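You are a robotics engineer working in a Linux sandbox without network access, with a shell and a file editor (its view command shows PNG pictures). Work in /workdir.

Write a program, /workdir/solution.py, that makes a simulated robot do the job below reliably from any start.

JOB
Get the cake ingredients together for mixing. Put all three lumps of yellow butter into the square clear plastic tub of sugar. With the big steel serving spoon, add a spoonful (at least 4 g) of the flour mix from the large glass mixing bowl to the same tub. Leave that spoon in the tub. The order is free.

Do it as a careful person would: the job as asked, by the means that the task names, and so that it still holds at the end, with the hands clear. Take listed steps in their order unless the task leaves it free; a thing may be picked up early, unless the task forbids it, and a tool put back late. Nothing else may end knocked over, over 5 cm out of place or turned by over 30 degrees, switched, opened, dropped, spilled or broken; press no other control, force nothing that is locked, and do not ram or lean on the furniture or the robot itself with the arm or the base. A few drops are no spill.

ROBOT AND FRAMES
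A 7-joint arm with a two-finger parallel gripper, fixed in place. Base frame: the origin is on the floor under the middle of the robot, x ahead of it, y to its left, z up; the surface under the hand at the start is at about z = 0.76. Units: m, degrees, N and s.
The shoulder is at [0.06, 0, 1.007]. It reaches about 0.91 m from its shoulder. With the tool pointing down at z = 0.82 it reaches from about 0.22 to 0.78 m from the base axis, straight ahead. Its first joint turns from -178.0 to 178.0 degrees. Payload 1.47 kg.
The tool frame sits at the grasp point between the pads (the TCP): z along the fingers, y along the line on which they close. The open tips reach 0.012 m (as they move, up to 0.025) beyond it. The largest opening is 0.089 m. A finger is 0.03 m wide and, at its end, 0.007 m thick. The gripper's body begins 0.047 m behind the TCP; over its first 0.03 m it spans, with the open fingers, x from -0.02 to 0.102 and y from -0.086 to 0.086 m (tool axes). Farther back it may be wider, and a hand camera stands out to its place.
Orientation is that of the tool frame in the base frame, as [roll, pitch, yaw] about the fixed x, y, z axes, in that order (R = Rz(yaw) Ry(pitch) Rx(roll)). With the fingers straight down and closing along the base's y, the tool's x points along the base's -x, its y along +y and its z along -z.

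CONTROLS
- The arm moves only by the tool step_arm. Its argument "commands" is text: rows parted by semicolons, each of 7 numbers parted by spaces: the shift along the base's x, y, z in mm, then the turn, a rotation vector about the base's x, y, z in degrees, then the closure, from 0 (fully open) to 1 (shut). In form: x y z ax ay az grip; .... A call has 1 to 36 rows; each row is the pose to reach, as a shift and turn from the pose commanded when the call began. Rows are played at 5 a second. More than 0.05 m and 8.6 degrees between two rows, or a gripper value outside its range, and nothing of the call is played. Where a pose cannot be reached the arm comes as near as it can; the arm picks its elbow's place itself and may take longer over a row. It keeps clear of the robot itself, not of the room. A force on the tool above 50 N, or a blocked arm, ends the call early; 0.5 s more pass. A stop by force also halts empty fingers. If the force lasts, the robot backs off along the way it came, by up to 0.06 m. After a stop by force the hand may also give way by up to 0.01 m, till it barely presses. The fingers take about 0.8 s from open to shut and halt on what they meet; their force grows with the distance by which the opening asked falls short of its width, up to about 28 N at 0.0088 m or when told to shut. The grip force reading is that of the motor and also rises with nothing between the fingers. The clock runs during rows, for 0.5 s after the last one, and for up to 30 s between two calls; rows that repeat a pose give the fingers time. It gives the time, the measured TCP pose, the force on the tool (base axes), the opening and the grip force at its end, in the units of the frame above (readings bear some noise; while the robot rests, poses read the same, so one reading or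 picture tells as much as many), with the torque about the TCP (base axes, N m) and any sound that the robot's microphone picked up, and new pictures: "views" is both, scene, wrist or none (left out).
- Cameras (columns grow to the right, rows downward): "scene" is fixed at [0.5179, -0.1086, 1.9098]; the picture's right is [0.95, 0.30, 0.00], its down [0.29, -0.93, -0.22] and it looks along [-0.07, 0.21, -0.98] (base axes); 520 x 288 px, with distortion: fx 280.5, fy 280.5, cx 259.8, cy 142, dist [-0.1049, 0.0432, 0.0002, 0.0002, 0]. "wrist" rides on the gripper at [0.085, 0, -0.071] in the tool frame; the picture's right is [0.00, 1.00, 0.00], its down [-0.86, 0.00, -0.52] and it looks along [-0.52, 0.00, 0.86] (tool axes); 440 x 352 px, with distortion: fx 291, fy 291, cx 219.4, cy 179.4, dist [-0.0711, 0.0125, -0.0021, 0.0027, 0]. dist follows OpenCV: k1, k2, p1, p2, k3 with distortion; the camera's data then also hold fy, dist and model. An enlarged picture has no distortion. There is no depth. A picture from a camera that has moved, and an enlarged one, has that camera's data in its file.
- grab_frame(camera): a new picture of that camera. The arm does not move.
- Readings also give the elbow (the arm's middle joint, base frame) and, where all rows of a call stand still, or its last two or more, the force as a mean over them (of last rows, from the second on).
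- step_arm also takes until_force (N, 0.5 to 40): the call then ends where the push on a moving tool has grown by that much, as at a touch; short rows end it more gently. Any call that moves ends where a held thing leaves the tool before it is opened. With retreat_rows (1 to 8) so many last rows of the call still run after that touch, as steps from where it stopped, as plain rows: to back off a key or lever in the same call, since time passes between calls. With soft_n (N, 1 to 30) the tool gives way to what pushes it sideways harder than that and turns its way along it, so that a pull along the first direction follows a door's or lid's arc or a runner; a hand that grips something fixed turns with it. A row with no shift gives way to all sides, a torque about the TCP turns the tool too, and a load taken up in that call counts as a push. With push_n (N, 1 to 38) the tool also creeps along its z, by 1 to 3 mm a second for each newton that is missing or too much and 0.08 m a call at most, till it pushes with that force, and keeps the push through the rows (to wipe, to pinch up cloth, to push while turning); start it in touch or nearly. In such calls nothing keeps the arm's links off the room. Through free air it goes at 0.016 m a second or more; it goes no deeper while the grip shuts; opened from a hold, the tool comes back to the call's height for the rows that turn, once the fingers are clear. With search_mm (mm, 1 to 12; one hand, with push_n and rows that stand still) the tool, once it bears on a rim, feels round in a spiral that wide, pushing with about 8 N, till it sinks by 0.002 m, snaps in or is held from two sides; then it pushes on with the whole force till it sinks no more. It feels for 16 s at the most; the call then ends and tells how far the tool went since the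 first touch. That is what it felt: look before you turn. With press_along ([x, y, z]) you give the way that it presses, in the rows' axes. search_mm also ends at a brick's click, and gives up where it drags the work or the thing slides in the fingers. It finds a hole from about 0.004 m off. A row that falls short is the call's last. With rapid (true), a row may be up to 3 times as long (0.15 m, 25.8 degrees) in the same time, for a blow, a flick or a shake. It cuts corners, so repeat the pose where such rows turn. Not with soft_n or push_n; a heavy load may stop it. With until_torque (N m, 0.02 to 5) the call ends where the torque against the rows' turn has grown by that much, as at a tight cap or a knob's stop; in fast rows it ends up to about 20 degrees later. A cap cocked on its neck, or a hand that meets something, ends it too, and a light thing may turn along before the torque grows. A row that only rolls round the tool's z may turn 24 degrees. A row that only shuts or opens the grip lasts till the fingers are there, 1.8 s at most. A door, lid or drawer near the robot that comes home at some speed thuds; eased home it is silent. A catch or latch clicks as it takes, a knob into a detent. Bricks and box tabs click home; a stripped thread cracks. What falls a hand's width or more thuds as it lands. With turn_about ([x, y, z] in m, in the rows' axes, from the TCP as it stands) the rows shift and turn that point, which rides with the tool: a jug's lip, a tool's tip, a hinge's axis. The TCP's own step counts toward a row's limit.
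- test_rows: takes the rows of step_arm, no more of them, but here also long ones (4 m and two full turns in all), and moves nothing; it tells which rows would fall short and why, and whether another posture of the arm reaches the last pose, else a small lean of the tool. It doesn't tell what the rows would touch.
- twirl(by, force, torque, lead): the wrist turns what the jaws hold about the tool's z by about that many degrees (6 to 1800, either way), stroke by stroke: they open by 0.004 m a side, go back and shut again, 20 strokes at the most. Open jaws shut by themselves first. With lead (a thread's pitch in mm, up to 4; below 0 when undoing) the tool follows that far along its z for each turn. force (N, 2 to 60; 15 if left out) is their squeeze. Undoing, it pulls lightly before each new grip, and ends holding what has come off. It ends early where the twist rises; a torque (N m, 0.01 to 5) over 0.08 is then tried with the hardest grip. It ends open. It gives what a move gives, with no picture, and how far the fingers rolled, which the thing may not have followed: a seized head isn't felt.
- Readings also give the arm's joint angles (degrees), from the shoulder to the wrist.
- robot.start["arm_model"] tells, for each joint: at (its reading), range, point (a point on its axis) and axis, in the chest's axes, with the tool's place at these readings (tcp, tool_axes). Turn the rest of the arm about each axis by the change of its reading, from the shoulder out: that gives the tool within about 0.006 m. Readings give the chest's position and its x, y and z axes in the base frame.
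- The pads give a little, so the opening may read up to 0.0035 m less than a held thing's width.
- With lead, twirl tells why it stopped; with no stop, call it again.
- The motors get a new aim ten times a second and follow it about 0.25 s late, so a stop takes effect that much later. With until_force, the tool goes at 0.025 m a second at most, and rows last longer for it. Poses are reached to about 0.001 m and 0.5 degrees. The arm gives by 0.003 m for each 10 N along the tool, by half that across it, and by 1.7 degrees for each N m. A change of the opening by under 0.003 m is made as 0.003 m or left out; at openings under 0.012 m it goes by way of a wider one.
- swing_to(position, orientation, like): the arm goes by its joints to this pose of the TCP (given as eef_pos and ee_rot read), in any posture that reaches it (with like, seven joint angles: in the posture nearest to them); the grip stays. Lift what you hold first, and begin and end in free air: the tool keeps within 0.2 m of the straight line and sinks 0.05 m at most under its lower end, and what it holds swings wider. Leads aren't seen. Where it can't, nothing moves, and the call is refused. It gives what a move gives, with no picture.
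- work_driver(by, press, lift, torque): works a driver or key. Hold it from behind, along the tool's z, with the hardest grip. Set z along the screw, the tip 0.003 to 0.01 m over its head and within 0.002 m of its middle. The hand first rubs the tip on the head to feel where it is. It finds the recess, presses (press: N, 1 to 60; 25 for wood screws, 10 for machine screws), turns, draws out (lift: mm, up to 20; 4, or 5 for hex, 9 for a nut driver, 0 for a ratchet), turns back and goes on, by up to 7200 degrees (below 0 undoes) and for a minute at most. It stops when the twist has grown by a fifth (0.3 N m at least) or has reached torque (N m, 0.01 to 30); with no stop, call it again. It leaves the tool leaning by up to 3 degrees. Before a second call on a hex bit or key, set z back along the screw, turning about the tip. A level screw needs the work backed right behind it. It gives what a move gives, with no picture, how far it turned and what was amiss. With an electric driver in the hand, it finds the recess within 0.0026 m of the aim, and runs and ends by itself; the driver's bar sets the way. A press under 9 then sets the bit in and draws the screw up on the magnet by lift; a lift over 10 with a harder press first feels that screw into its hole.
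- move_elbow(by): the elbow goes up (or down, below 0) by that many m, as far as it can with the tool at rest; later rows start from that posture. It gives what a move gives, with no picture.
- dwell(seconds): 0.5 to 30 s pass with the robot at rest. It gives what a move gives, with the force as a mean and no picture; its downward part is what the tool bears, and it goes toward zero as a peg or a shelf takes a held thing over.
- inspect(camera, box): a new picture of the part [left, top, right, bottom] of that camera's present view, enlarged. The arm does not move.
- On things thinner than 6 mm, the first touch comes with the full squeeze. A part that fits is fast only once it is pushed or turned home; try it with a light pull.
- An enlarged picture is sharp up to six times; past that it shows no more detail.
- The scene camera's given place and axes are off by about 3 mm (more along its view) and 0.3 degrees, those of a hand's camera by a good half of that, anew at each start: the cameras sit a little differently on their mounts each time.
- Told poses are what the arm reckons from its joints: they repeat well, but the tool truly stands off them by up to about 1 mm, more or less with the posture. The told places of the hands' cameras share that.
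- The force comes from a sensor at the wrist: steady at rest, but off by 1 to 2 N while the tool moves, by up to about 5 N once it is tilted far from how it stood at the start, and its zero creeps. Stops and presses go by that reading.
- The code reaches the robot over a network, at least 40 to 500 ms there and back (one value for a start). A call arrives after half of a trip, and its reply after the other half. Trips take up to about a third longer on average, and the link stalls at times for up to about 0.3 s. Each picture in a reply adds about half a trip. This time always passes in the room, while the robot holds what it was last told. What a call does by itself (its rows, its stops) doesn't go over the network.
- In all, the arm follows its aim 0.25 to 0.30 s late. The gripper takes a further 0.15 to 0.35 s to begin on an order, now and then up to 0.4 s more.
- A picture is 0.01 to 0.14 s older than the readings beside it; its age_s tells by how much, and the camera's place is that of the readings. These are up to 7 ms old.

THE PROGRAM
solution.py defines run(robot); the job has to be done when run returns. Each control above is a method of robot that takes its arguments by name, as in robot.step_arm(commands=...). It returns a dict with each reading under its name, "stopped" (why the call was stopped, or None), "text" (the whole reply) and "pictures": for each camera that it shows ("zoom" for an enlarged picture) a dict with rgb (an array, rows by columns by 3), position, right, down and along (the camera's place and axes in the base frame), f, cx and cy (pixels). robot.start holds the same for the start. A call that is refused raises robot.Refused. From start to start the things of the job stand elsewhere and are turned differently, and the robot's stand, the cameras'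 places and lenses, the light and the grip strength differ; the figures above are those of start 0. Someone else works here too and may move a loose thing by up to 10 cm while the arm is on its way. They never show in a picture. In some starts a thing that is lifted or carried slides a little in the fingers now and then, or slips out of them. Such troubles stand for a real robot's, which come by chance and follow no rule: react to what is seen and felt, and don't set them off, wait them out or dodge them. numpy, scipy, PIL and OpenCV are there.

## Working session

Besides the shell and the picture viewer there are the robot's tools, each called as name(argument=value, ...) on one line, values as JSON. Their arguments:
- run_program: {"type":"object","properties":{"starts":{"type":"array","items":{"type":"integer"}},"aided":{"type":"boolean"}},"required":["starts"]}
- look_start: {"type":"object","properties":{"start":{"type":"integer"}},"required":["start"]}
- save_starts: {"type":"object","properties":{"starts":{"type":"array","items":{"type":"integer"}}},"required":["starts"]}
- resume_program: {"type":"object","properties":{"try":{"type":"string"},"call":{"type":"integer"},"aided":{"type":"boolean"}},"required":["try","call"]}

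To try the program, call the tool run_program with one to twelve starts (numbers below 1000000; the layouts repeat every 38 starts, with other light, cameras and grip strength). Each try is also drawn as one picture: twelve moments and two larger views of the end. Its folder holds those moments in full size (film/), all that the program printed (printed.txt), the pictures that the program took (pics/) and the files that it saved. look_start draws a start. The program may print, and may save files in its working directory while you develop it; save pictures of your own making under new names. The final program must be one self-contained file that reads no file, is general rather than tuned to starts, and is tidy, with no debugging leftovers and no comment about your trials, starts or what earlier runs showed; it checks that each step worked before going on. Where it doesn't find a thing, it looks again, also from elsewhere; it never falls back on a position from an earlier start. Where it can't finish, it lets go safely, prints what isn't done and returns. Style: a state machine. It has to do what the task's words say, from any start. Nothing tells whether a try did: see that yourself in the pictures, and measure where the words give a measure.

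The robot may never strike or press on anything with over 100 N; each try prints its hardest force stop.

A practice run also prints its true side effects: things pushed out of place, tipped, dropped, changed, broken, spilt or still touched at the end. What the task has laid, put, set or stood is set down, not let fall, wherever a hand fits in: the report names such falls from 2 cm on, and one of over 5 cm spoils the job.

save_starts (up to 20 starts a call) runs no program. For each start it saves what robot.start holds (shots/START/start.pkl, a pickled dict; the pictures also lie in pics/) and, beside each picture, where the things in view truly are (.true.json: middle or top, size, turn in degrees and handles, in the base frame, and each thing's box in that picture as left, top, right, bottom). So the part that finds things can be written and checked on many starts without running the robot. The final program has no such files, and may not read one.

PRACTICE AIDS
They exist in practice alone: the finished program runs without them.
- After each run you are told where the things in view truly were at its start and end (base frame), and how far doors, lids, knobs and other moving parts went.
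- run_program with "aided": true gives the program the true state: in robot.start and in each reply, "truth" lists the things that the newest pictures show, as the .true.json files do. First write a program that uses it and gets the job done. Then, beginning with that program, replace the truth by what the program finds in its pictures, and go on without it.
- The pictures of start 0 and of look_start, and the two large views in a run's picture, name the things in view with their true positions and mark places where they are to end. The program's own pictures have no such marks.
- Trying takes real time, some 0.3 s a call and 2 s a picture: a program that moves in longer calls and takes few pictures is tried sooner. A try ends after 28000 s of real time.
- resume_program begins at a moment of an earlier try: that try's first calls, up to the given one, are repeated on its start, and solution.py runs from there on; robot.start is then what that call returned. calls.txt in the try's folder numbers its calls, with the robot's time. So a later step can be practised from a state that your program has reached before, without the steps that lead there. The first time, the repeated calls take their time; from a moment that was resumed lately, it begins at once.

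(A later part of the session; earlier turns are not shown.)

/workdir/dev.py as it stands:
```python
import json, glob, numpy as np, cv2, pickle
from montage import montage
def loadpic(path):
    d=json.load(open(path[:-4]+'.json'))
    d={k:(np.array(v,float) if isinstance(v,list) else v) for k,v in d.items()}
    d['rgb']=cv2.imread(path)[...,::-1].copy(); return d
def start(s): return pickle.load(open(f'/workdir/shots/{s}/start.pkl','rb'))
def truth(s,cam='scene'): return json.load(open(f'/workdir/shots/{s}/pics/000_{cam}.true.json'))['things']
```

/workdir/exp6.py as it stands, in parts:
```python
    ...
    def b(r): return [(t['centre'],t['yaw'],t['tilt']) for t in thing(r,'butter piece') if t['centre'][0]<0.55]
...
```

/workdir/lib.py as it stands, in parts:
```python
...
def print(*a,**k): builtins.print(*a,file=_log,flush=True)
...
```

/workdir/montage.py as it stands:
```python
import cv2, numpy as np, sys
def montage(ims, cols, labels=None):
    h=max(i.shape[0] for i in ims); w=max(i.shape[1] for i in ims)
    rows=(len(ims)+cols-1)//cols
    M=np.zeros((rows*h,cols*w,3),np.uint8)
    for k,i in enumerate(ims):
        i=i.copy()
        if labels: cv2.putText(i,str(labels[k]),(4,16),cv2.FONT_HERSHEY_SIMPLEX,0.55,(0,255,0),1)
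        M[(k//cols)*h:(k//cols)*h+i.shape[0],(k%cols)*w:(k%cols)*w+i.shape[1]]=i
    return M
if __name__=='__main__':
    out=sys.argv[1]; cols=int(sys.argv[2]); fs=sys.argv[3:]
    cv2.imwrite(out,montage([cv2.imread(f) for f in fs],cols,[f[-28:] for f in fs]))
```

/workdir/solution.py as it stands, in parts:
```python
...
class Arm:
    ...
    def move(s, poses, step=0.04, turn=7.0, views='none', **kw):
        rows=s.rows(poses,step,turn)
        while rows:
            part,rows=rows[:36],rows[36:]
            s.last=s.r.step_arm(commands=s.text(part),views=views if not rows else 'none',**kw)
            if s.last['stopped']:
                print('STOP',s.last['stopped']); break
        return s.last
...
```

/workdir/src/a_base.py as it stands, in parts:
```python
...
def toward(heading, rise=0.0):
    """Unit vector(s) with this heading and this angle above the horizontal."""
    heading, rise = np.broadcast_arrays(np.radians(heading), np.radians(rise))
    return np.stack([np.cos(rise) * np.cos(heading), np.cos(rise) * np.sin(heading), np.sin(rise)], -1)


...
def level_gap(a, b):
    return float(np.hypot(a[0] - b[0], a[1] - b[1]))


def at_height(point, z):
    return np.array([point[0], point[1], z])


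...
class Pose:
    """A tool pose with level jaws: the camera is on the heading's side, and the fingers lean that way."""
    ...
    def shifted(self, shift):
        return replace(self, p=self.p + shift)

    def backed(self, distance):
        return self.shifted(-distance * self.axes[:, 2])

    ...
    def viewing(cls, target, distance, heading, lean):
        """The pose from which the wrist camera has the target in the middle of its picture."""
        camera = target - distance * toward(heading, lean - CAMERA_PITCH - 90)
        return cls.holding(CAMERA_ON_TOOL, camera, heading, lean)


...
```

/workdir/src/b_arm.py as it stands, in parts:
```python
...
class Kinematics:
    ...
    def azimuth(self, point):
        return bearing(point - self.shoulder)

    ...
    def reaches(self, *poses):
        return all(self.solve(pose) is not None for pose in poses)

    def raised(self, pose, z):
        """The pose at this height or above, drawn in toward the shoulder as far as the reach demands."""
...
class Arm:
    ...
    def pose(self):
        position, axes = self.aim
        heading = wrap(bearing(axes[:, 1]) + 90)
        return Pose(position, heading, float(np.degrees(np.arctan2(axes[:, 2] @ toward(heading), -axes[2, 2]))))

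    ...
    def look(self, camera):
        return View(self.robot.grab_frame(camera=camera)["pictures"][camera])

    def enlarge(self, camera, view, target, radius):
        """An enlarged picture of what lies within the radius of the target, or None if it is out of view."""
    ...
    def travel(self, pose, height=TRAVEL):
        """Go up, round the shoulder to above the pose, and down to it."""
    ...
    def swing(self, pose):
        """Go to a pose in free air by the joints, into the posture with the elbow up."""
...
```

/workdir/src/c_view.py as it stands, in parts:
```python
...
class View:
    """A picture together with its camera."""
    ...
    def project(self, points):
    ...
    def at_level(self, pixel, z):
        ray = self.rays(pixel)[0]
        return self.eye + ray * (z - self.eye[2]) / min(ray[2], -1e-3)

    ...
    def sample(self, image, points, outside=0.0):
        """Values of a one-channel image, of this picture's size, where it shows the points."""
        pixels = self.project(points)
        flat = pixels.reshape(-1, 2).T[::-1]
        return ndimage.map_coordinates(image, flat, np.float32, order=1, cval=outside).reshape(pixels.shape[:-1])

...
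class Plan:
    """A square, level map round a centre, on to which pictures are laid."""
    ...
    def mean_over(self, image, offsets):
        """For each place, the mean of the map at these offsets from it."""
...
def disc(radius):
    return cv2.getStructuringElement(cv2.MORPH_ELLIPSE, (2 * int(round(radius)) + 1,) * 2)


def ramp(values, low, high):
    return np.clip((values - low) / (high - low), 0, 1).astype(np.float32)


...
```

View /workdir/tmp/a.png

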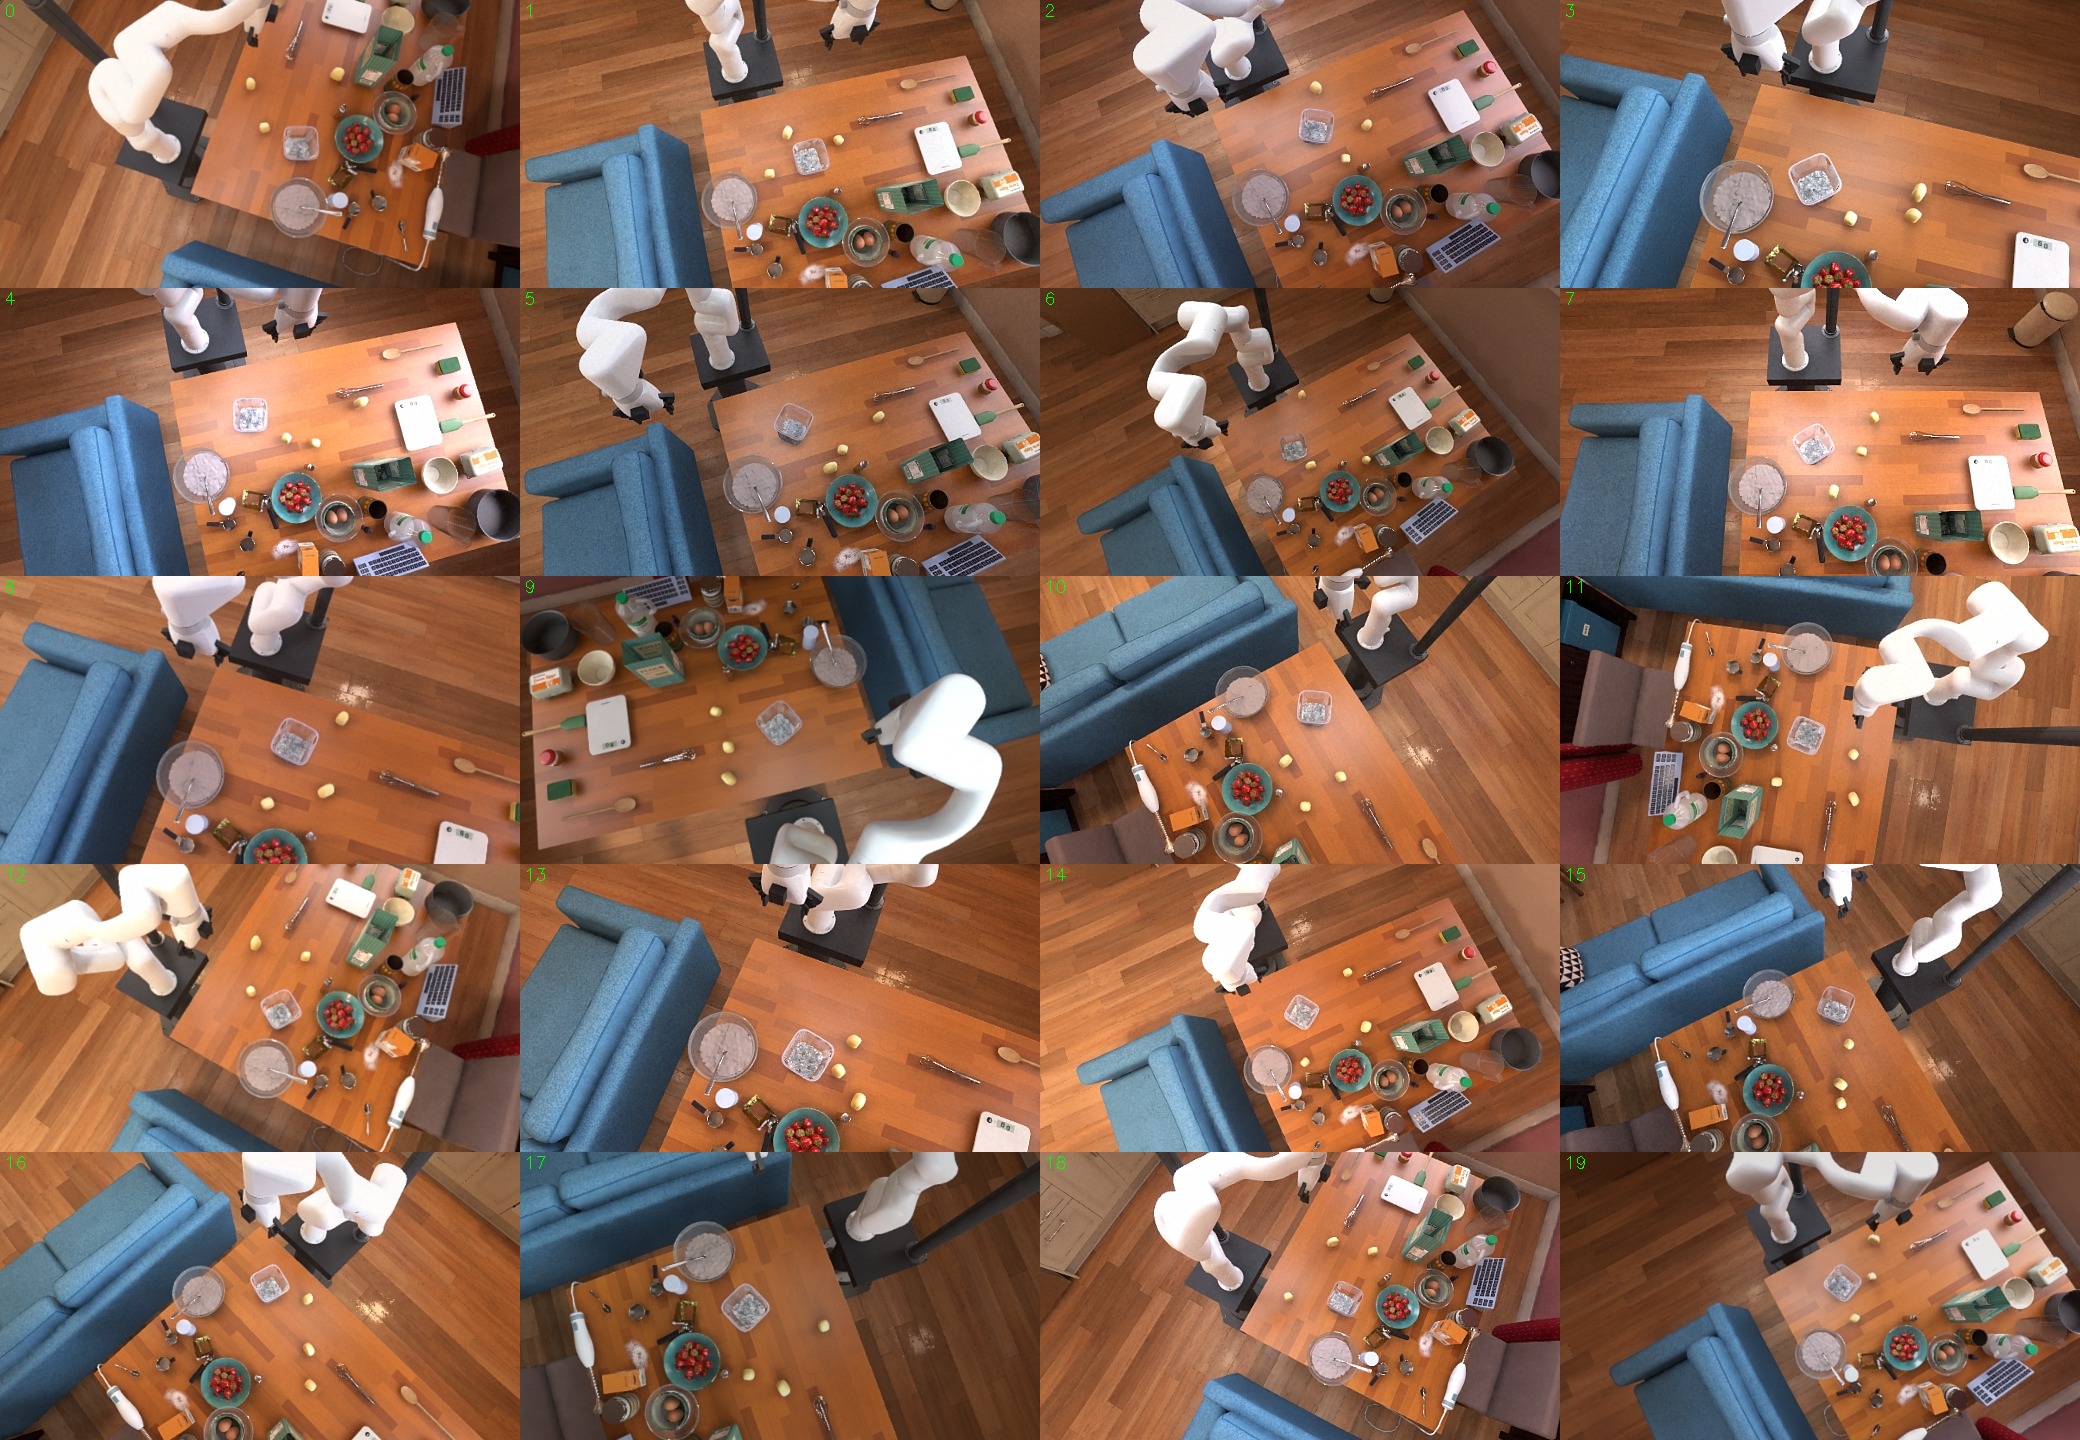

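View /workdir/tmp/b.png

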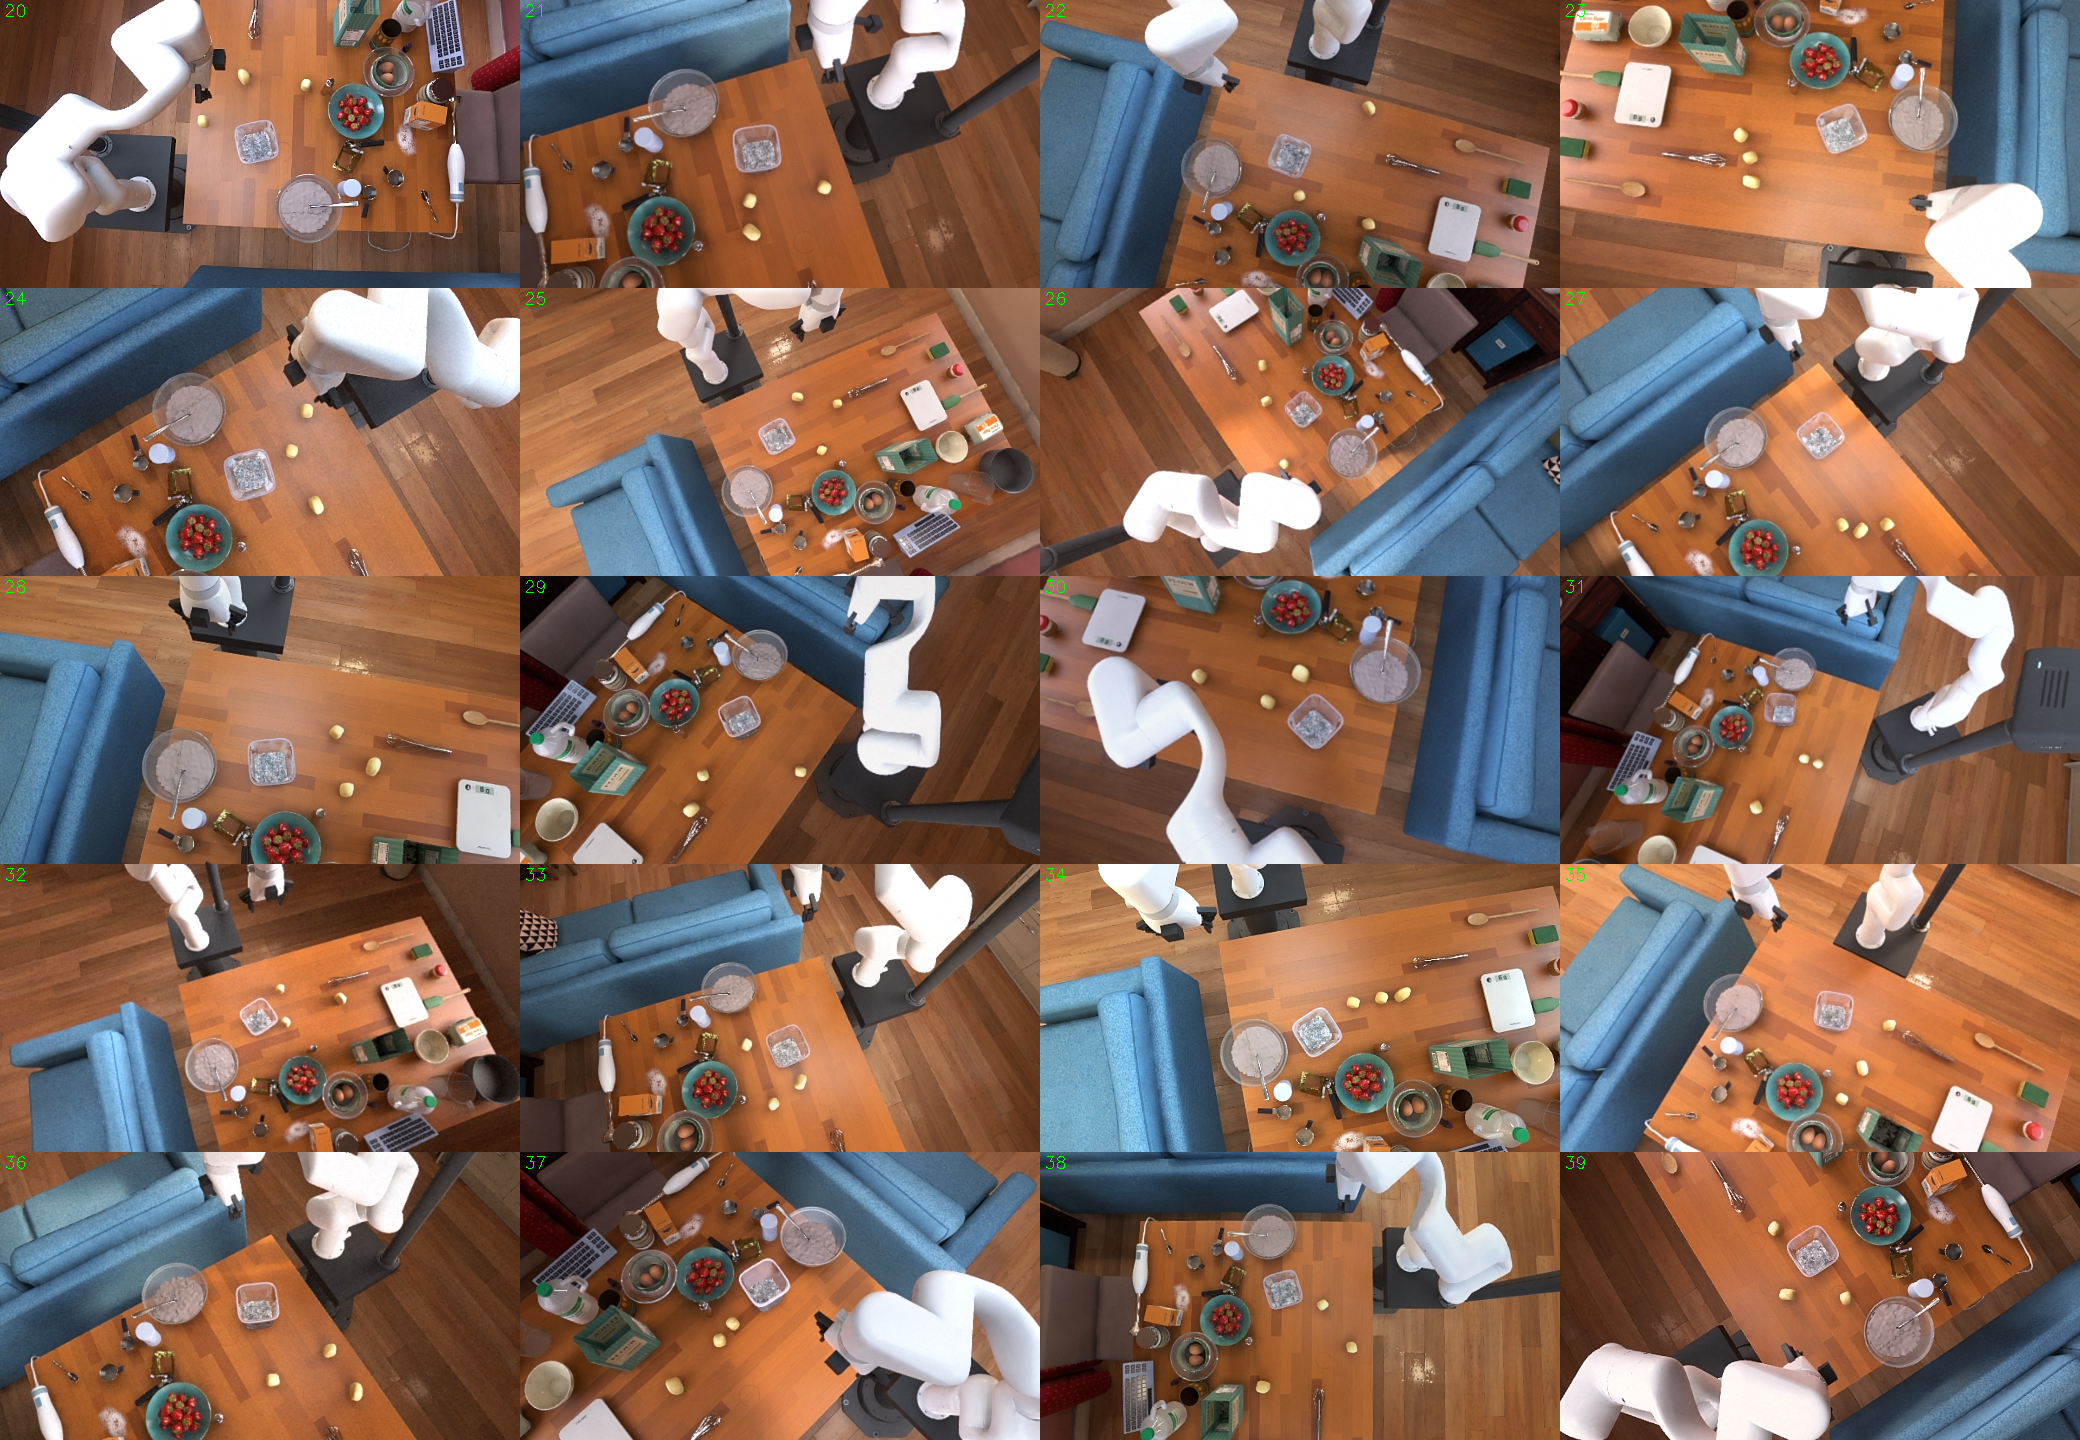

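```bash
cd /workdir && cat > tmp/pre.py <<'E'
import sys; sys.path.insert(0,'/workdir')
from dev import *
import time
exec(''.join(open(f).read() for f in sorted(glob.glob('/workdir/src/[a-e]_*.py'))))
np.set_printoptions(precision=3,suppress=True,linewidth=180)
E
cat > tmp/col2.py <<'E'
exec(open('/workdir/tmp/pre.py').read())
R=[];ims=[]
for s in range(40):
    v=View(start(s)['pictures']['scene'])
    for t in truth(s):
        if t['name']!='butter piece': continue
        c=np.array(t['centre'])
        inner=c+np.vstack([np.zeros(3),0.008*toward(np.arange(0,360,45))]); ring=c+0.045*toward(np.arange(0,360,15))
        a=np.array([v.sample(v.rgb[...,k],inner).mean() for k in range(3)]); b=np.array([np.median(v.sample(v.rgb[...,k],ring)) for k in range(3)])
        R.append([s,*a,*b,a[1]/a[0],a[2]/a[1],b[1]/b[0],b[2]/b[1],a[1]/b[1]])
        p=v.project(c); im=cv2.getRectSubPix((v.rgb*255).astype(np.uint8),(28,28),tuple(p.tolist()))
        ims.append(cv2.resize(im[...,::-1],None,fx=4,fy=4,interpolation=cv2.INTER_NEAREST))
R=np.array(R); print('s r g b | ring r g b | g/r b/g | ring g/r b/g | g gain')
print(np.percentile(R,[0,2,10,50,90,98,100],axis=0))
cv2.imwrite('/workdir/tmp/a.png',montage(ims,15,R[:,0].astype(int).tolist()))
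E
python3 tmp/col2.py
```

```text
s r g b | ring r g b | g/r b/g | ring g/r b/g | g gain
[[ 0.     0.655  0.506  0.31   0.433  0.251  0.132  0.773  0.594  0.528  0.471  1.145]
 [ 0.38   0.725  0.6    0.367  0.514  0.292  0.154  0.795  0.607  0.536  0.474  1.406]
 [ 3.9    0.795  0.694  0.451  0.572  0.326  0.166  0.838  0.64   0.557  0.505  1.672]
 [19.5    0.959  0.879  0.639  0.711  0.416  0.25   0.923  0.718  0.597  0.604  2.057]
 [35.1    0.999  0.973  0.79   0.811  0.518  0.37   0.979  0.813  0.649  0.716  2.517]
 [38.62   1.     0.995  0.868  0.92   0.612  0.456  0.995  0.89   0.703  0.799  2.808]
 [39.     1.     0.997  0.921  0.99   0.639  0.501  0.999  0.93   0.734  0.846  2.938]]
```

View /workdir/tmp/a.png

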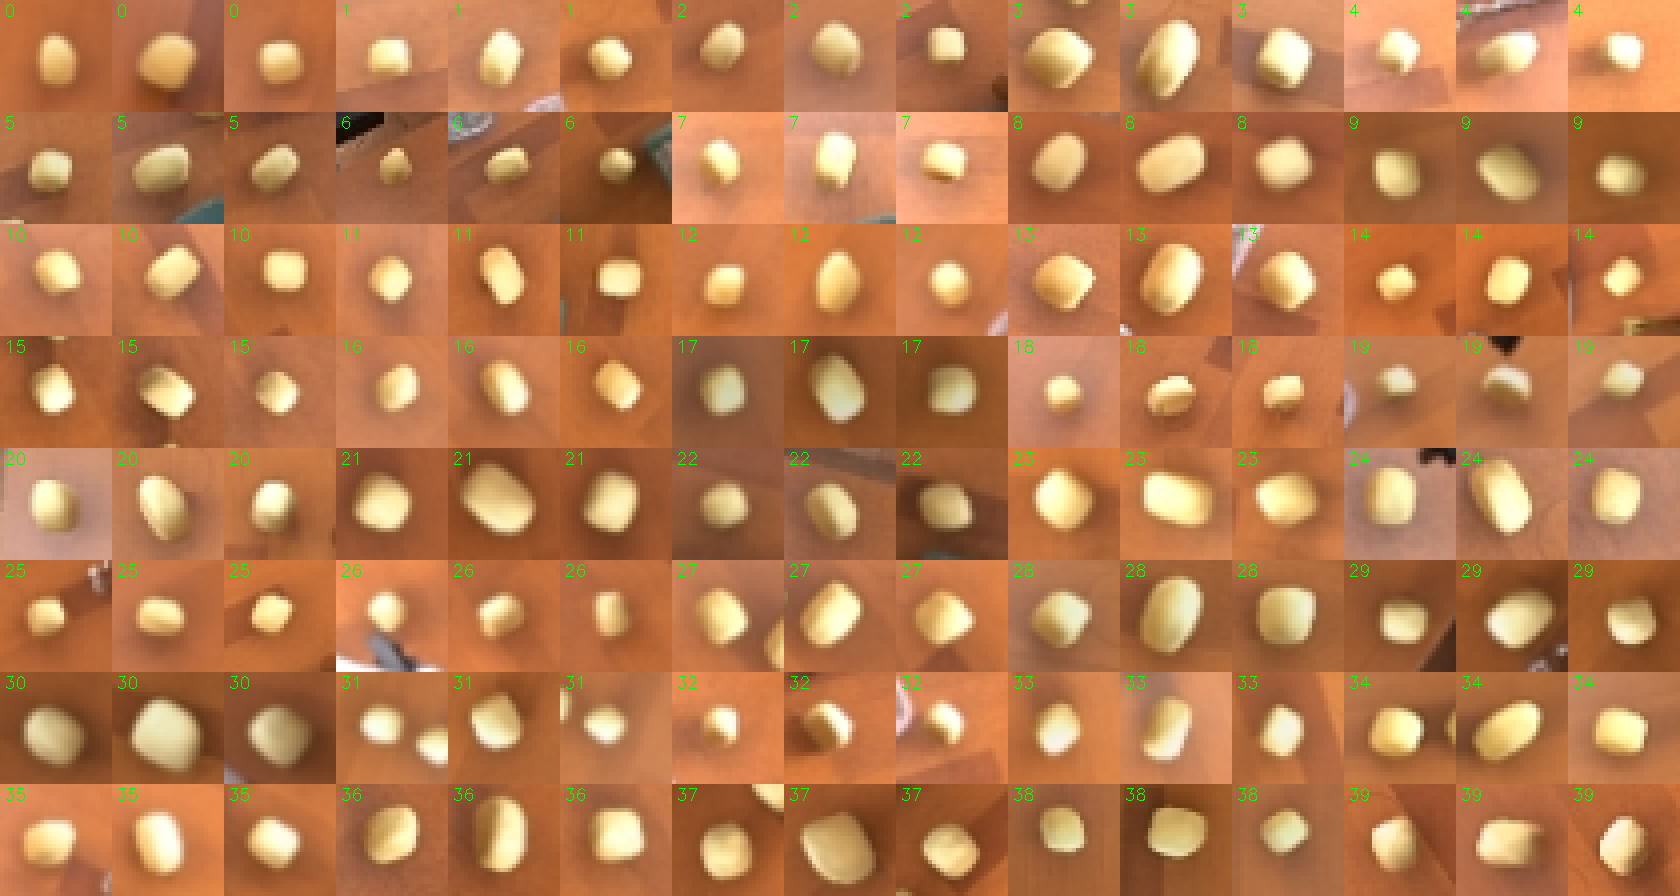

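```bash
cd /workdir && cat > tmp/t2.py <<'E'
exec(open('/workdir/tmp/pre.py').read())
def hue(rgb):
    r,g,b=np.moveaxis(rgb,-1,0); return (g-b)/np.maximum(r-b,0.02)
def wood_mask(rgb):
    r,g,b=np.moveaxis(rgb,-1,0); h=hue(rgb)
    return (r-b>0.13*r+0.02)&(h>0.1)&(h<0.62)&(r>0.2)
def yellowness(rgb):
    wood=wood_mask(rgb); h0=np.median(hue(rgb)[wood])
    r,g,b=np.moveaxis(rgb,-1,0)
    return np.where((r>0.92*g)&(r>b),(g-b-h0*(r-b))/(r+0.1),0)
TT=[];FF=[];ims=[]
for s in range(40):
    d=start(s); v=View(d['pictures']['scene']); T=[np.array(t['centre']) for t in truth(s) if t['name']=='butter piece']
    plan=Plan(np.zeros(3),REACH,0.004); rgb=plan.lay(v,v.rgb,TABLE+0.026)
    y=yellowness(rgb).astype(np.float32); wood=(wood_mask(rgb)&(y<0.05)).astype(np.float32)
    core=np.vstack([r*toward(np.arange(0,360,30)) for r in (0.004,0.008,0.012)])
    ring=np.vstack([r*toward(np.arange(0,360,10)) for r in (0.038,0.046)])
    yc=plan.mean_over(y,core); yr=plan.mean_over(y,ring); wr=plan.mean_over(wood,ring)
    gc=plan.mean_over(rgb[...,1],core); gr=plan.mean_over(rgb[...,1]*wood,ring)/(wr+1e-3)
    score=(yc-np.maximum(yr,0))*ramp(wr,0.2,0.7)*ramp(gc/(gr+0.01),0.9,1.35)
    pk=(score==ndimage.maximum_filter(score,11))&(score>0.015)
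    for i,j in np.argwhere(pk):
        p=plan.points[i,j]
        if np.hypot(*p[:2])>REACH: continue
        row=[s,p[0],p[1],score[i,j],yc[i,j],yr[i,j],wr[i,j],gc[i,j]/gr[i,j],min(level_gap(p,t) for t in T)]
        (TT if row[-1]<0.02 else FF).append(row)
TT=np.array(TT);FF=np.array(FF); print(len(TT),len(FF))
print(TT[np.argsort(TT[:,3])][:12]); print(TT[:,-1].max()); print(FF[np.argsort(-FF[:,3])][:25])
E
python3 tmp/t2.py
```

```text
120 301
[[ 4.     0.632  0.4    0.039  0.072  0.031  0.958  1.346  0.007]
 [31.     0.136  0.608  0.075  0.087  0.012  0.972  2.132  0.014]
 [20.     0.644  0.412  0.078  0.108  0.03   1.     1.795  0.011]
 [19.     0.304  0.36   0.078  0.09   0.012  0.986  1.435  0.014]
 [30.     0.648  0.136  0.081  0.108  0.028  0.986  2.868  0.008]
 [32.     0.572  0.564  0.085  0.089  0.004  1.     1.486  0.019]
 [19.     0.46   0.252  0.087  0.091  0.005  1.     1.487  0.012]
 [32.     0.444  0.304  0.089  0.089 -0.001  1.     1.567  0.017]
 [39.     0.504  0.376  0.09   0.104  0.014  1.     2.025  0.009]
 [32.     0.608  0.28   0.09   0.09  -0.011  0.972  1.463  0.013]
 [33.     0.672  0.156  0.09   0.09  -0.003  1.     2.051  0.018]
 [30.     0.536  0.212  0.092  0.112  0.02   1.     2.308  0.005]]
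0.01910497317454266
[[35.     0.748 -0.184  0.114  0.118  0.004  0.764  1.431  0.375]
 [34.     0.816  0.076  0.113  0.129  0.016  0.847  1.436  0.313]
 [28.     0.764  0.136  0.108  0.115  0.007  0.847  1.452  0.374]
 [15.     0.852  0.016  0.107  0.122  0.014  0.722  1.539  0.4  ]
 [22.     0.764 -0.12   0.107  0.129  0.022  0.847  1.526  0.202]
 [21.     0.848  0.016  0.107  0.132  0.024  0.694  1.549  0.317]
 [36.     0.804  0.068  0.107  0.129  0.022  0.708  1.468  0.387]
 [13.     0.764  0.032  0.106  0.12   0.014  0.861  1.523  0.282]
 [ 5.     0.816  0.124  0.106  0.106 -0.003  0.889  1.405  0.193]
 [33.     0.808  0.072  0.106  0.124  0.019  0.75   1.415  0.172]
 [16.     0.772  0.024  0.103  0.111  0.008  0.861  1.58   0.447]
 [ 8.     0.764  0.076  0.102  0.109  0.007  0.861  1.478  0.159]
 [ 7.     0.768  0.02   0.097  0.103  0.006  0.889  1.431  0.176]
 [ 6.     0.768 -0.116  0.096  0.108  0.011  0.889  1.544  0.182]
 [37.     0.128 -0.796  0.096  0.122  0.02   0.681  1.394  0.287]
 [32.     0.812  0.072  0.096  0.11   0.015  0.847  1.964  0.295]
 [ 2.     0.752  0.032  0.096  0.101  0.006  0.875  1.484  0.25 ]
 [ 1.     0.768  0.024  0.095  0.104  0.01   0.875  1.515  0.189]
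 [24.     0.764  0.02   0.093  0.121  0.028  0.861  1.421  0.338]
 [ 3.     0.788  0.02   0.093  0.106  0.014  0.792  1.541  0.262]
 [10.     0.804  0.132  0.093  0.107  0.008  0.875  1.359  0.207]
 [25.     0.752  0.072  0.09   0.098  0.008  0.889  1.386  0.267]
 [27.     0.768  0.076  0.089  0.114  0.023  0.861  1.376  0.379]
 [29.     0.8    0.128  0.087  0.123  0.036  0.694  1.62   0.424]
 [31.     0.524  0.716  0.084  0.112  0.028  0.75   1.416  0.417]]
```

```bash
cd /workdir && sed -i 's/return np.where((r>0.92\*g)&(r>b),(g-b-h0\*(r-b))\/(r+0.1),0)/return ((r>0.92*g)\&(r>b))*ramp(b\/(g+0.01),0.4,0.55)*(g-b-h0*(r-b))\/(r+0.1)/' tmp/t2.py && python3 tmp/t2.py
```

```text
119 278
[[ 4.     0.632  0.4    0.039  0.072  0.031  0.958  1.346  0.007]
 [19.     0.308  0.364  0.069  0.079  0.011  0.986  1.473  0.01 ]
 [31.     0.136  0.608  0.075  0.087  0.012  0.972  2.132  0.014]
 [20.     0.644  0.412  0.078  0.108  0.03   1.     1.795  0.011]
 [19.     0.46   0.252  0.087  0.091  0.005  1.     1.487  0.012]
 [32.     0.604  0.28   0.087  0.087 -0.011  0.958  1.558  0.015]
 [32.     0.444  0.304  0.087  0.087 -0.001  1.     1.567  0.017]
 [33.     0.672  0.156  0.089  0.089 -0.003  1.     2.051  0.018]
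 [39.     0.5    0.376  0.09   0.101  0.012  1.     2.13   0.011]
 [35.     0.596  0.196  0.091  0.091 -0.002  1.     1.779  0.016]
 [31.     0.088  0.56   0.092  0.098  0.006  0.958  1.918  0.013]
 [30.     0.648  0.136  0.092  0.108  0.016  1.     2.868  0.008]]
0.018027756377319962
[[35.     0.752 -0.184  0.111  0.111 -0.002  0.806  1.427  0.375]
 [28.     0.776  0.124  0.103  0.103 -0.008  0.944  1.746  0.389]
 [16.     0.768  0.024  0.103  0.103 -0.     0.944  1.65   0.445]
 [13.     0.772  0.024  0.103  0.103  0.     0.986  1.796  0.293]
 [ 8.     0.772  0.072  0.101  0.101 -0.004  0.972  1.528  0.167]
 [34.     0.816  0.076  0.101  0.108  0.007  0.944  1.483  0.313]
 [36.     0.792  0.068  0.1    0.11   0.01   0.819  1.752  0.378]
 [32.     0.816  0.072  0.098  0.105  0.006  0.986  2.071  0.298]
 [ 3.     0.78   0.028  0.098  0.102  0.004  0.986  1.772  0.251]
 [15.     0.844  0.016  0.098  0.105  0.007  0.778  1.995  0.395]
 [ 7.     0.768  0.02   0.097  0.097 -0.001  0.986  1.509  0.176]
 [ 1.     0.772  0.024  0.097  0.099  0.003  0.972  1.538  0.193]
 [22.     0.764 -0.124  0.097  0.112  0.015  0.889  1.568  0.205]
 [33.     0.804  0.068  0.093  0.1    0.007  0.806  1.731  0.17 ]
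 [29.     0.788  0.12   0.091  0.106  0.015  0.736  1.635  0.424]
 [ 2.     0.76   0.028  0.091  0.092  0.001  0.972  1.617  0.256]
 [24.     0.78   0.016  0.09   0.099  0.01   0.917  1.413  0.354]
 [25.     0.752  0.072  0.087  0.092  0.005  0.931  1.406  0.267]
 [21.     0.844  0.012  0.086  0.092  0.006  0.764  1.708  0.316]
 [31.     0.524  0.696  0.086  0.106  0.02   0.75   1.552  0.412]
 [27.     0.764  0.076  0.085  0.104  0.019  0.889  1.443  0.377]
 [37.     0.128 -0.792  0.084  0.09   0.006  0.806  1.41   0.284]
 [33.     0.78   0.08   0.083  0.095  0.012  0.889  1.511  0.143]
 [ 5.     0.82   0.124  0.082  0.082 -0.009  0.972  1.475  0.195]
 [ 6.     0.768 -0.12   0.082  0.085  0.003  0.972  1.655  0.185]]
```

```bash
cd /workdir && cat >> tmp/t2.py <<'E'
ims=[];L=[]
for row in FF[np.argsort(-FF[:,3])][:90]:
    v=View(start(int(row[0]))['pictures']['scene']); p=v.project(np.array([row[1],row[2],TABLE+.026])); im=cv2.getRectSubPix((v.rgb*255).astype(np.uint8),(28,28),tuple(p.tolist()))
    ims.append(cv2.resize(im[...,::-1],None,fx=4,fy=4,interpolation=cv2.INTER_NEAREST)); L.append('%d %.3f'%(row[0],row[3]))
cv2.imwrite('/workdir/tmp/a.png',montage(ims,15,L))
E
python3 tmp/t2.py >/dev/null
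```

```text
(no output)
```

View /workdir/tmp/a.png

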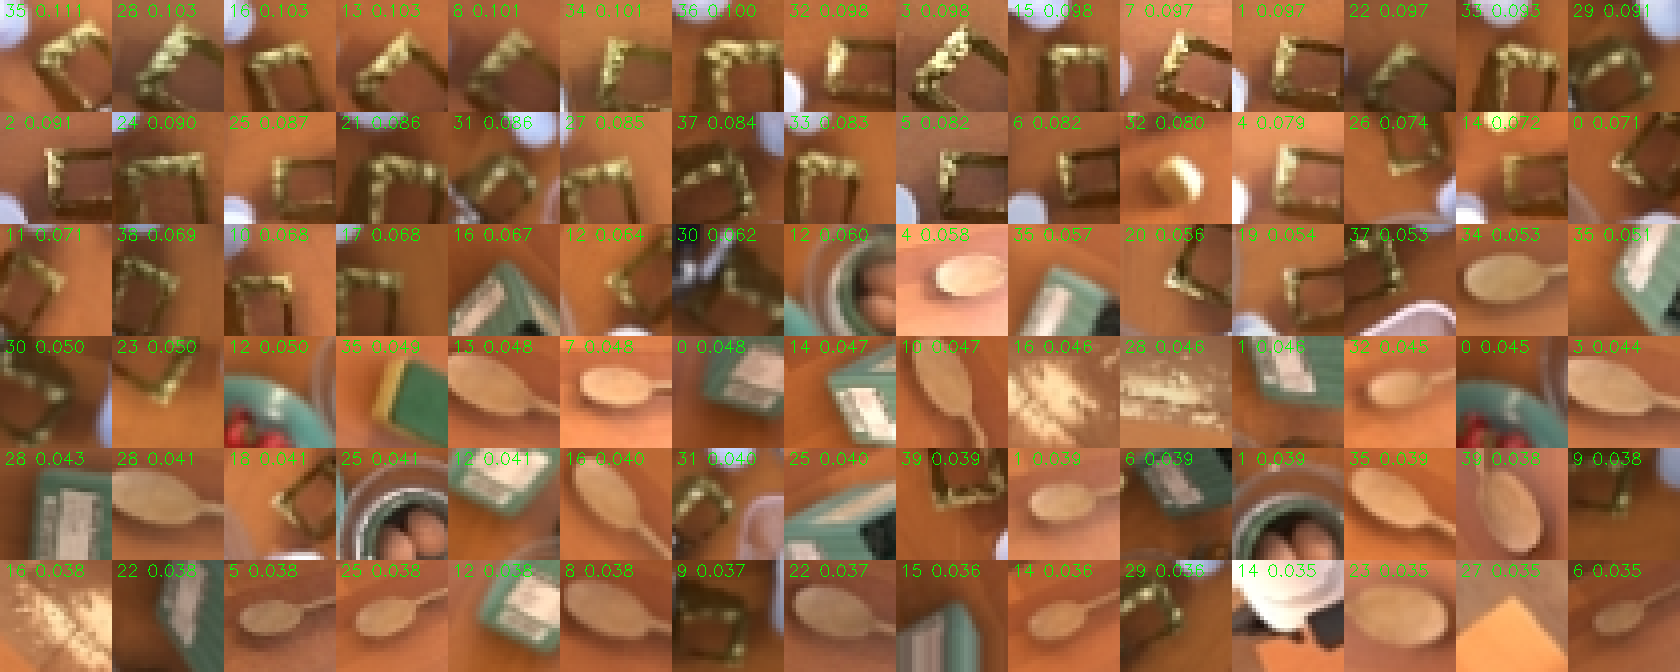

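```bash
cd /workdir && cat > tmp/t2.py <<'E'
exec(open('/workdir/tmp/pre.py').read())
def hue(rgb):
    r,g,b=np.moveaxis(rgb,-1,0); return (g-b)/np.maximum(r-b,0.02)
def wood_mask(rgb):
    r,g,b=np.moveaxis(rgb,-1,0); h=hue(rgb)
    return (r-b>0.13*r+0.02)&(h>0.1)&(h<0.62)&(r>0.2)
def yellowness(rgb):
    wood=wood_mask(rgb); h0=np.median(hue(rgb)[wood])
    r,g,b=np.moveaxis(rgb,-1,0)
    y=((r>0.92*g)&(r>b))*ramp(b/(g+0.01),0.3,0.45)*(g-b-h0*(r-b))/(r+0.1)
    return np.maximum(y,0.13*ramp(np.minimum(r,g),0.93,0.98)*ramp(g-b,0.0,0.04)).astype(np.float32)
TT=[];FF=[];ims=[]
t0=time.time()
for s in range(40):
    d=start(s); v=View(d['pictures']['scene']); T=[np.array(t['centre']) for t in truth(s) if t['name']=='butter piece']
    plan=Plan(np.zeros(3),REACH,0.004); rgb=plan.lay(v,v.rgb,TABLE+0.026)
    y=yellowness(rgb); wood=(wood_mask(rgb)&(y<0.06)).astype(np.float32)
    ring=np.vstack([r*toward(np.arange(0,360,10)) for r in (0.04,0.048)])
    yc=cv2.blur(cv2.erode(y,disc(2)),(3,3)); yr=plan.mean_over(y,ring); wr=plan.mean_over(wood,ring)
    gc=cv2.blur(cv2.erode(rgb[...,1],disc(2)),(3,3)); gr=plan.mean_over(rgb[...,1]*wood,ring)/(wr+1e-3)
    score=(yc-np.maximum(yr,0))*ramp(wr,0.2,0.7)*ramp(gc/(gr+0.01),0.8,1.3)
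    pk=(score==ndimage.maximum_filter(score,11))&(score>0.015)
    for i,j in np.argwhere(pk):
        p=plan.points[i,j]
        if np.hypot(*p[:2])>REACH: continue
        row=[s,p[0],p[1],score[i,j],yc[i,j],yr[i,j],wr[i,j],gc[i,j]/gr[i,j],min(level_gap(p,t) for t in T)]
        (TT if row[-1]<0.025 else FF).append(row)
TT=np.array(TT);FF=np.array(FF); print(len(TT),len(FF),time.time()-t0)
print(TT[np.argsort(TT[:,3])][:8]); print(TT[:,-1].max()); print(FF[np.argsort(-FF[:,3])][:15])
E
python3 tmp/t2.py
```

```text
119 78 16.83814287185669
[[19.     0.308  0.368  0.026  0.046  0.011  1.     1.202  0.011]
 [19.     0.456  0.256  0.059  0.066  0.007  1.     1.382  0.014]
 [33.     0.668  0.156  0.06   0.063  0.004  1.     1.875  0.014]
 [33.     0.624  0.384  0.063  0.069  0.006  1.     1.491  0.008]
 [32.     0.572  0.572  0.069  0.074  0.005  1.     1.387  0.015]
 [39.     0.504  0.376  0.071  0.085  0.014  1.     1.476  0.009]
 [33.     0.504  0.34   0.075  0.087  0.002  1.     1.261  0.01 ]
 [30.     0.648  0.136  0.075  0.102  0.027  1.     2.62   0.008]]
0.014866068747318377
[[12.     0.004  0.24   0.091  0.114  0.023  0.819  1.386  0.366]
 [35.    -0.136 -0.08   0.068  0.103  0.026  0.639  1.467  0.613]
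 [32.     0.812  0.072  0.065  0.081  0.014  0.958  1.323  0.295]
 [12.    -0.092  0.016  0.064  0.123  0.032  0.569  1.289  0.549]
 [14.     0.22  -0.148  0.052  0.104  0.034  0.569  1.441  0.567]
 [14.     0.268 -0.144  0.048  0.067  0.019  0.792  1.884  0.52 ]
 [11.    -0.036 -0.108  0.048  0.089  0.027  0.583  1.672  0.613]
 [34.     0.38   0.836  0.046  0.048  0.003  1.     1.353  0.421]
 [ 4.     0.324  0.808  0.04   0.045  0.005  1.     1.323  0.247]
 [16.     0.136  0.468  0.038  0.063  0.024  0.958  1.462  0.323]
 [ 7.     0.324  0.772  0.037  0.04   0.002  1.     1.445  0.427]
 [10.     0.368  0.888  0.037  0.041  0.003  1.     1.459  0.447]
 [ 3.     0.328  0.788  0.036  0.04   0.004  1.     1.403  0.408]
 [13.     0.328  0.796  0.036  0.041  0.005  1.     1.373  0.55 ]
 [34.     0.    -0.492  0.035  0.085  0.02   0.472  1.866  0.99 ]]
```

```bash
cd /workdir && sed -i 's/yc=cv2.blur(cv2.erode(y,disc(2)),(3,3));/yc=cv2.GaussianBlur(y,(0,0),1.7);/; s/ramp(gc\/(gr+0.01),0.8,1.3)/ramp(gc\/(gr+0.01),0.9,1.4)/; s/ramp(wr,0.2,0.7)/ramp(wr,0.3,0.9)/' tmp/t2.py && python3 tmp/t2.py
```

```text
120 87 15.883639574050903
[[19.     0.308  0.372  0.054  0.067  0.013  0.986  1.443  0.013]
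 [ 4.     0.624  0.404  0.059  0.093  0.034  1.     1.438  0.005]
 [19.     0.46   0.26   0.075  0.084  0.008  1.     1.452  0.01 ]
 [30.     0.648  0.136  0.081  0.108  0.027  1.     2.62   0.008]
 [39.     0.504  0.376  0.088  0.102  0.014  1.     1.476  0.009]
 [33.     0.672  0.156  0.089  0.093  0.004  1.     1.499  0.018]
 [33.     0.504  0.344  0.089  0.108  0.001  1.     1.344  0.006]
 [20.     0.644  0.42   0.09   0.122  0.032  1.     1.737  0.006]]
0.018027756377319962
[[12.     0.     0.24   0.086  0.123  0.025  0.833  1.414  0.37 ]
 [14.     0.264 -0.144  0.083  0.112  0.019  0.833  1.86   0.524]
 [32.     0.812  0.068  0.081  0.107  0.013  0.958  1.37   0.298]
 [35.    -0.136 -0.08   0.053  0.119  0.026  0.639  1.467  0.613]
 [34.     0.38   0.828  0.05   0.052  0.002  1.     1.454  0.414]
 [16.     0.132  0.468  0.046  0.069  0.023  0.958  1.459  0.325]
 [ 7.     0.324  0.772  0.045  0.047  0.002  1.     1.445  0.427]
 [13.     0.332  0.788  0.043  0.046  0.003  1.     1.491  0.542]
 [11.    -0.028 -0.108  0.043  0.104  0.024  0.625  1.721  0.608]
 [ 4.     0.324  0.812  0.043  0.054  0.004  1.     1.348  0.25 ]
 [11.    -0.04  -0.452  0.043  0.095  0.016  0.625  1.64   0.895]
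 [ 7.    -0.14  -0.096  0.042  0.054  0.001  0.778  1.563  0.67 ]
 [10.     0.368  0.888  0.042  0.045  0.003  1.     1.459  0.447]
 [12.    -0.096  0.008  0.041  0.115  0.031  0.597  1.438  0.555]
 [ 3.     0.332  0.78   0.04   0.042  0.002  1.     1.503  0.399]]
```

```bash
cd /workdir && mkdir -p devsrc && cat > build.sh <<'E'
#!/bin/bash
# build.sh [dev files...]: core pieces, then any dev pieces
cd /workdir
cat src/*.py "$@" | python3 -c "import sys; print(sys.stdin.read().rstrip())" > solution.py
python3 -m py_compile solution.py && wc -l solution.py
E
chmod +x build.sh
cat > devsrc/collect.py <<'E'
import pickle, traceback
def run(robot):
    log=open('log.txt','w'); data={}
    T=robot.start['truth']
    def things(n): return [t for t in T if n in t['name']]
    arm=Arm(robot); K=arm.model
    def keep(name,v):
        if v is not None: data[name]=dict(view={k:(x if k!='rgb' else (x*255).round().astype(np.uint8)) for k,x in v.__dict__.items()},angles=arm.angles,pose=arm.pose.__dict__)
    try:
        scene=View(robot.start['pictures']['scene'])
        work=K.azimuth(scene.at_level(scene.matrix[:2,2],TABLE))
        az=float(np.clip(work-75,-160,160))
        arm.swing(Pose(at_height(K.shoulder+0.32*toward(az),1.15),az,20))
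        r=robot.grab_frame(camera='scene'); T=r['truth']; data['truth']=T; scene=View(r['pictures']['scene']); keep('scene',scene)
        print('work',work,arm.angles,file=log)
        tub=np.array(things('tub')[0]['centre']); bowl=np.array(things('bowl')[0]['centre']); sp=things('spoon')[0]
        keep('ztub',arm.enlarge('scene',scene,tub,0.13)); keep('zbowl',arm.enlarge('scene',scene,bowl,0.18))
        for k,t in enumerate(things('butter')): keep(f'zlump{k}',arm.enlarge('scene',scene,np.array(t['centre']),0.07))
        h=sp['yaw']+180; c=np.array(sp['centre'])+0.03*toward(h,33)
        for k,side in enumerate((-0.08,0.08,0)):
            p=K.raised(Pose.viewing(c,0.22,h,35).shifted(side*toward(h+90)),0.98)
            arm.travel(p) if k==0 else arm.move(p)
            keep(f'spoon{k}',arm.look('wrist')); print('spoon',p,arm.angles,file=log)
        p=K.raised(Pose.viewing(at_height(tub,TUB_RIM),0.22,K.azimuth(tub),20),TRAVEL); arm.travel(p); keep('tub0',arm.look('wrist'))
        p=Pose(at_height(tub,0.96),K.azimuth(tub)+40,20); arm.travel(p); keep('tub1',arm.look('wrist'))
        for k,t in enumerate(things('butter')):
            c=np.array(t['centre'])
            for lean in (20,35,50):
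                p=Pose.viewing(c,0.31,K.azimuth(c),lean)
                if K.reaches(p): break
            arm.travel(K.raised(p,TRAVEL)); v=arm.look('wrist'); keep(f'lump{k}a',v); print('lump',p,arm.angles,file=log)
            if k==0: keep('lump0z',arm.enlarge('wrist',v,c,0.07))
            if level_gap(c,tub)>0.17 and level_gap(c,[0,0])<0.72:
                arm.travel(Pose(c+0.013*UP,K.azimuth(c),20).backed(0.11)); keep(f'lump{k}b',arm.look('wrist'))
    except Exception: traceback.print_exc(file=log); print('FAILED')
    pickle.dump(data,open('data.pkl','wb'))
E
./build.sh devsrc/collect.py
```

```text
638 solution.py
```

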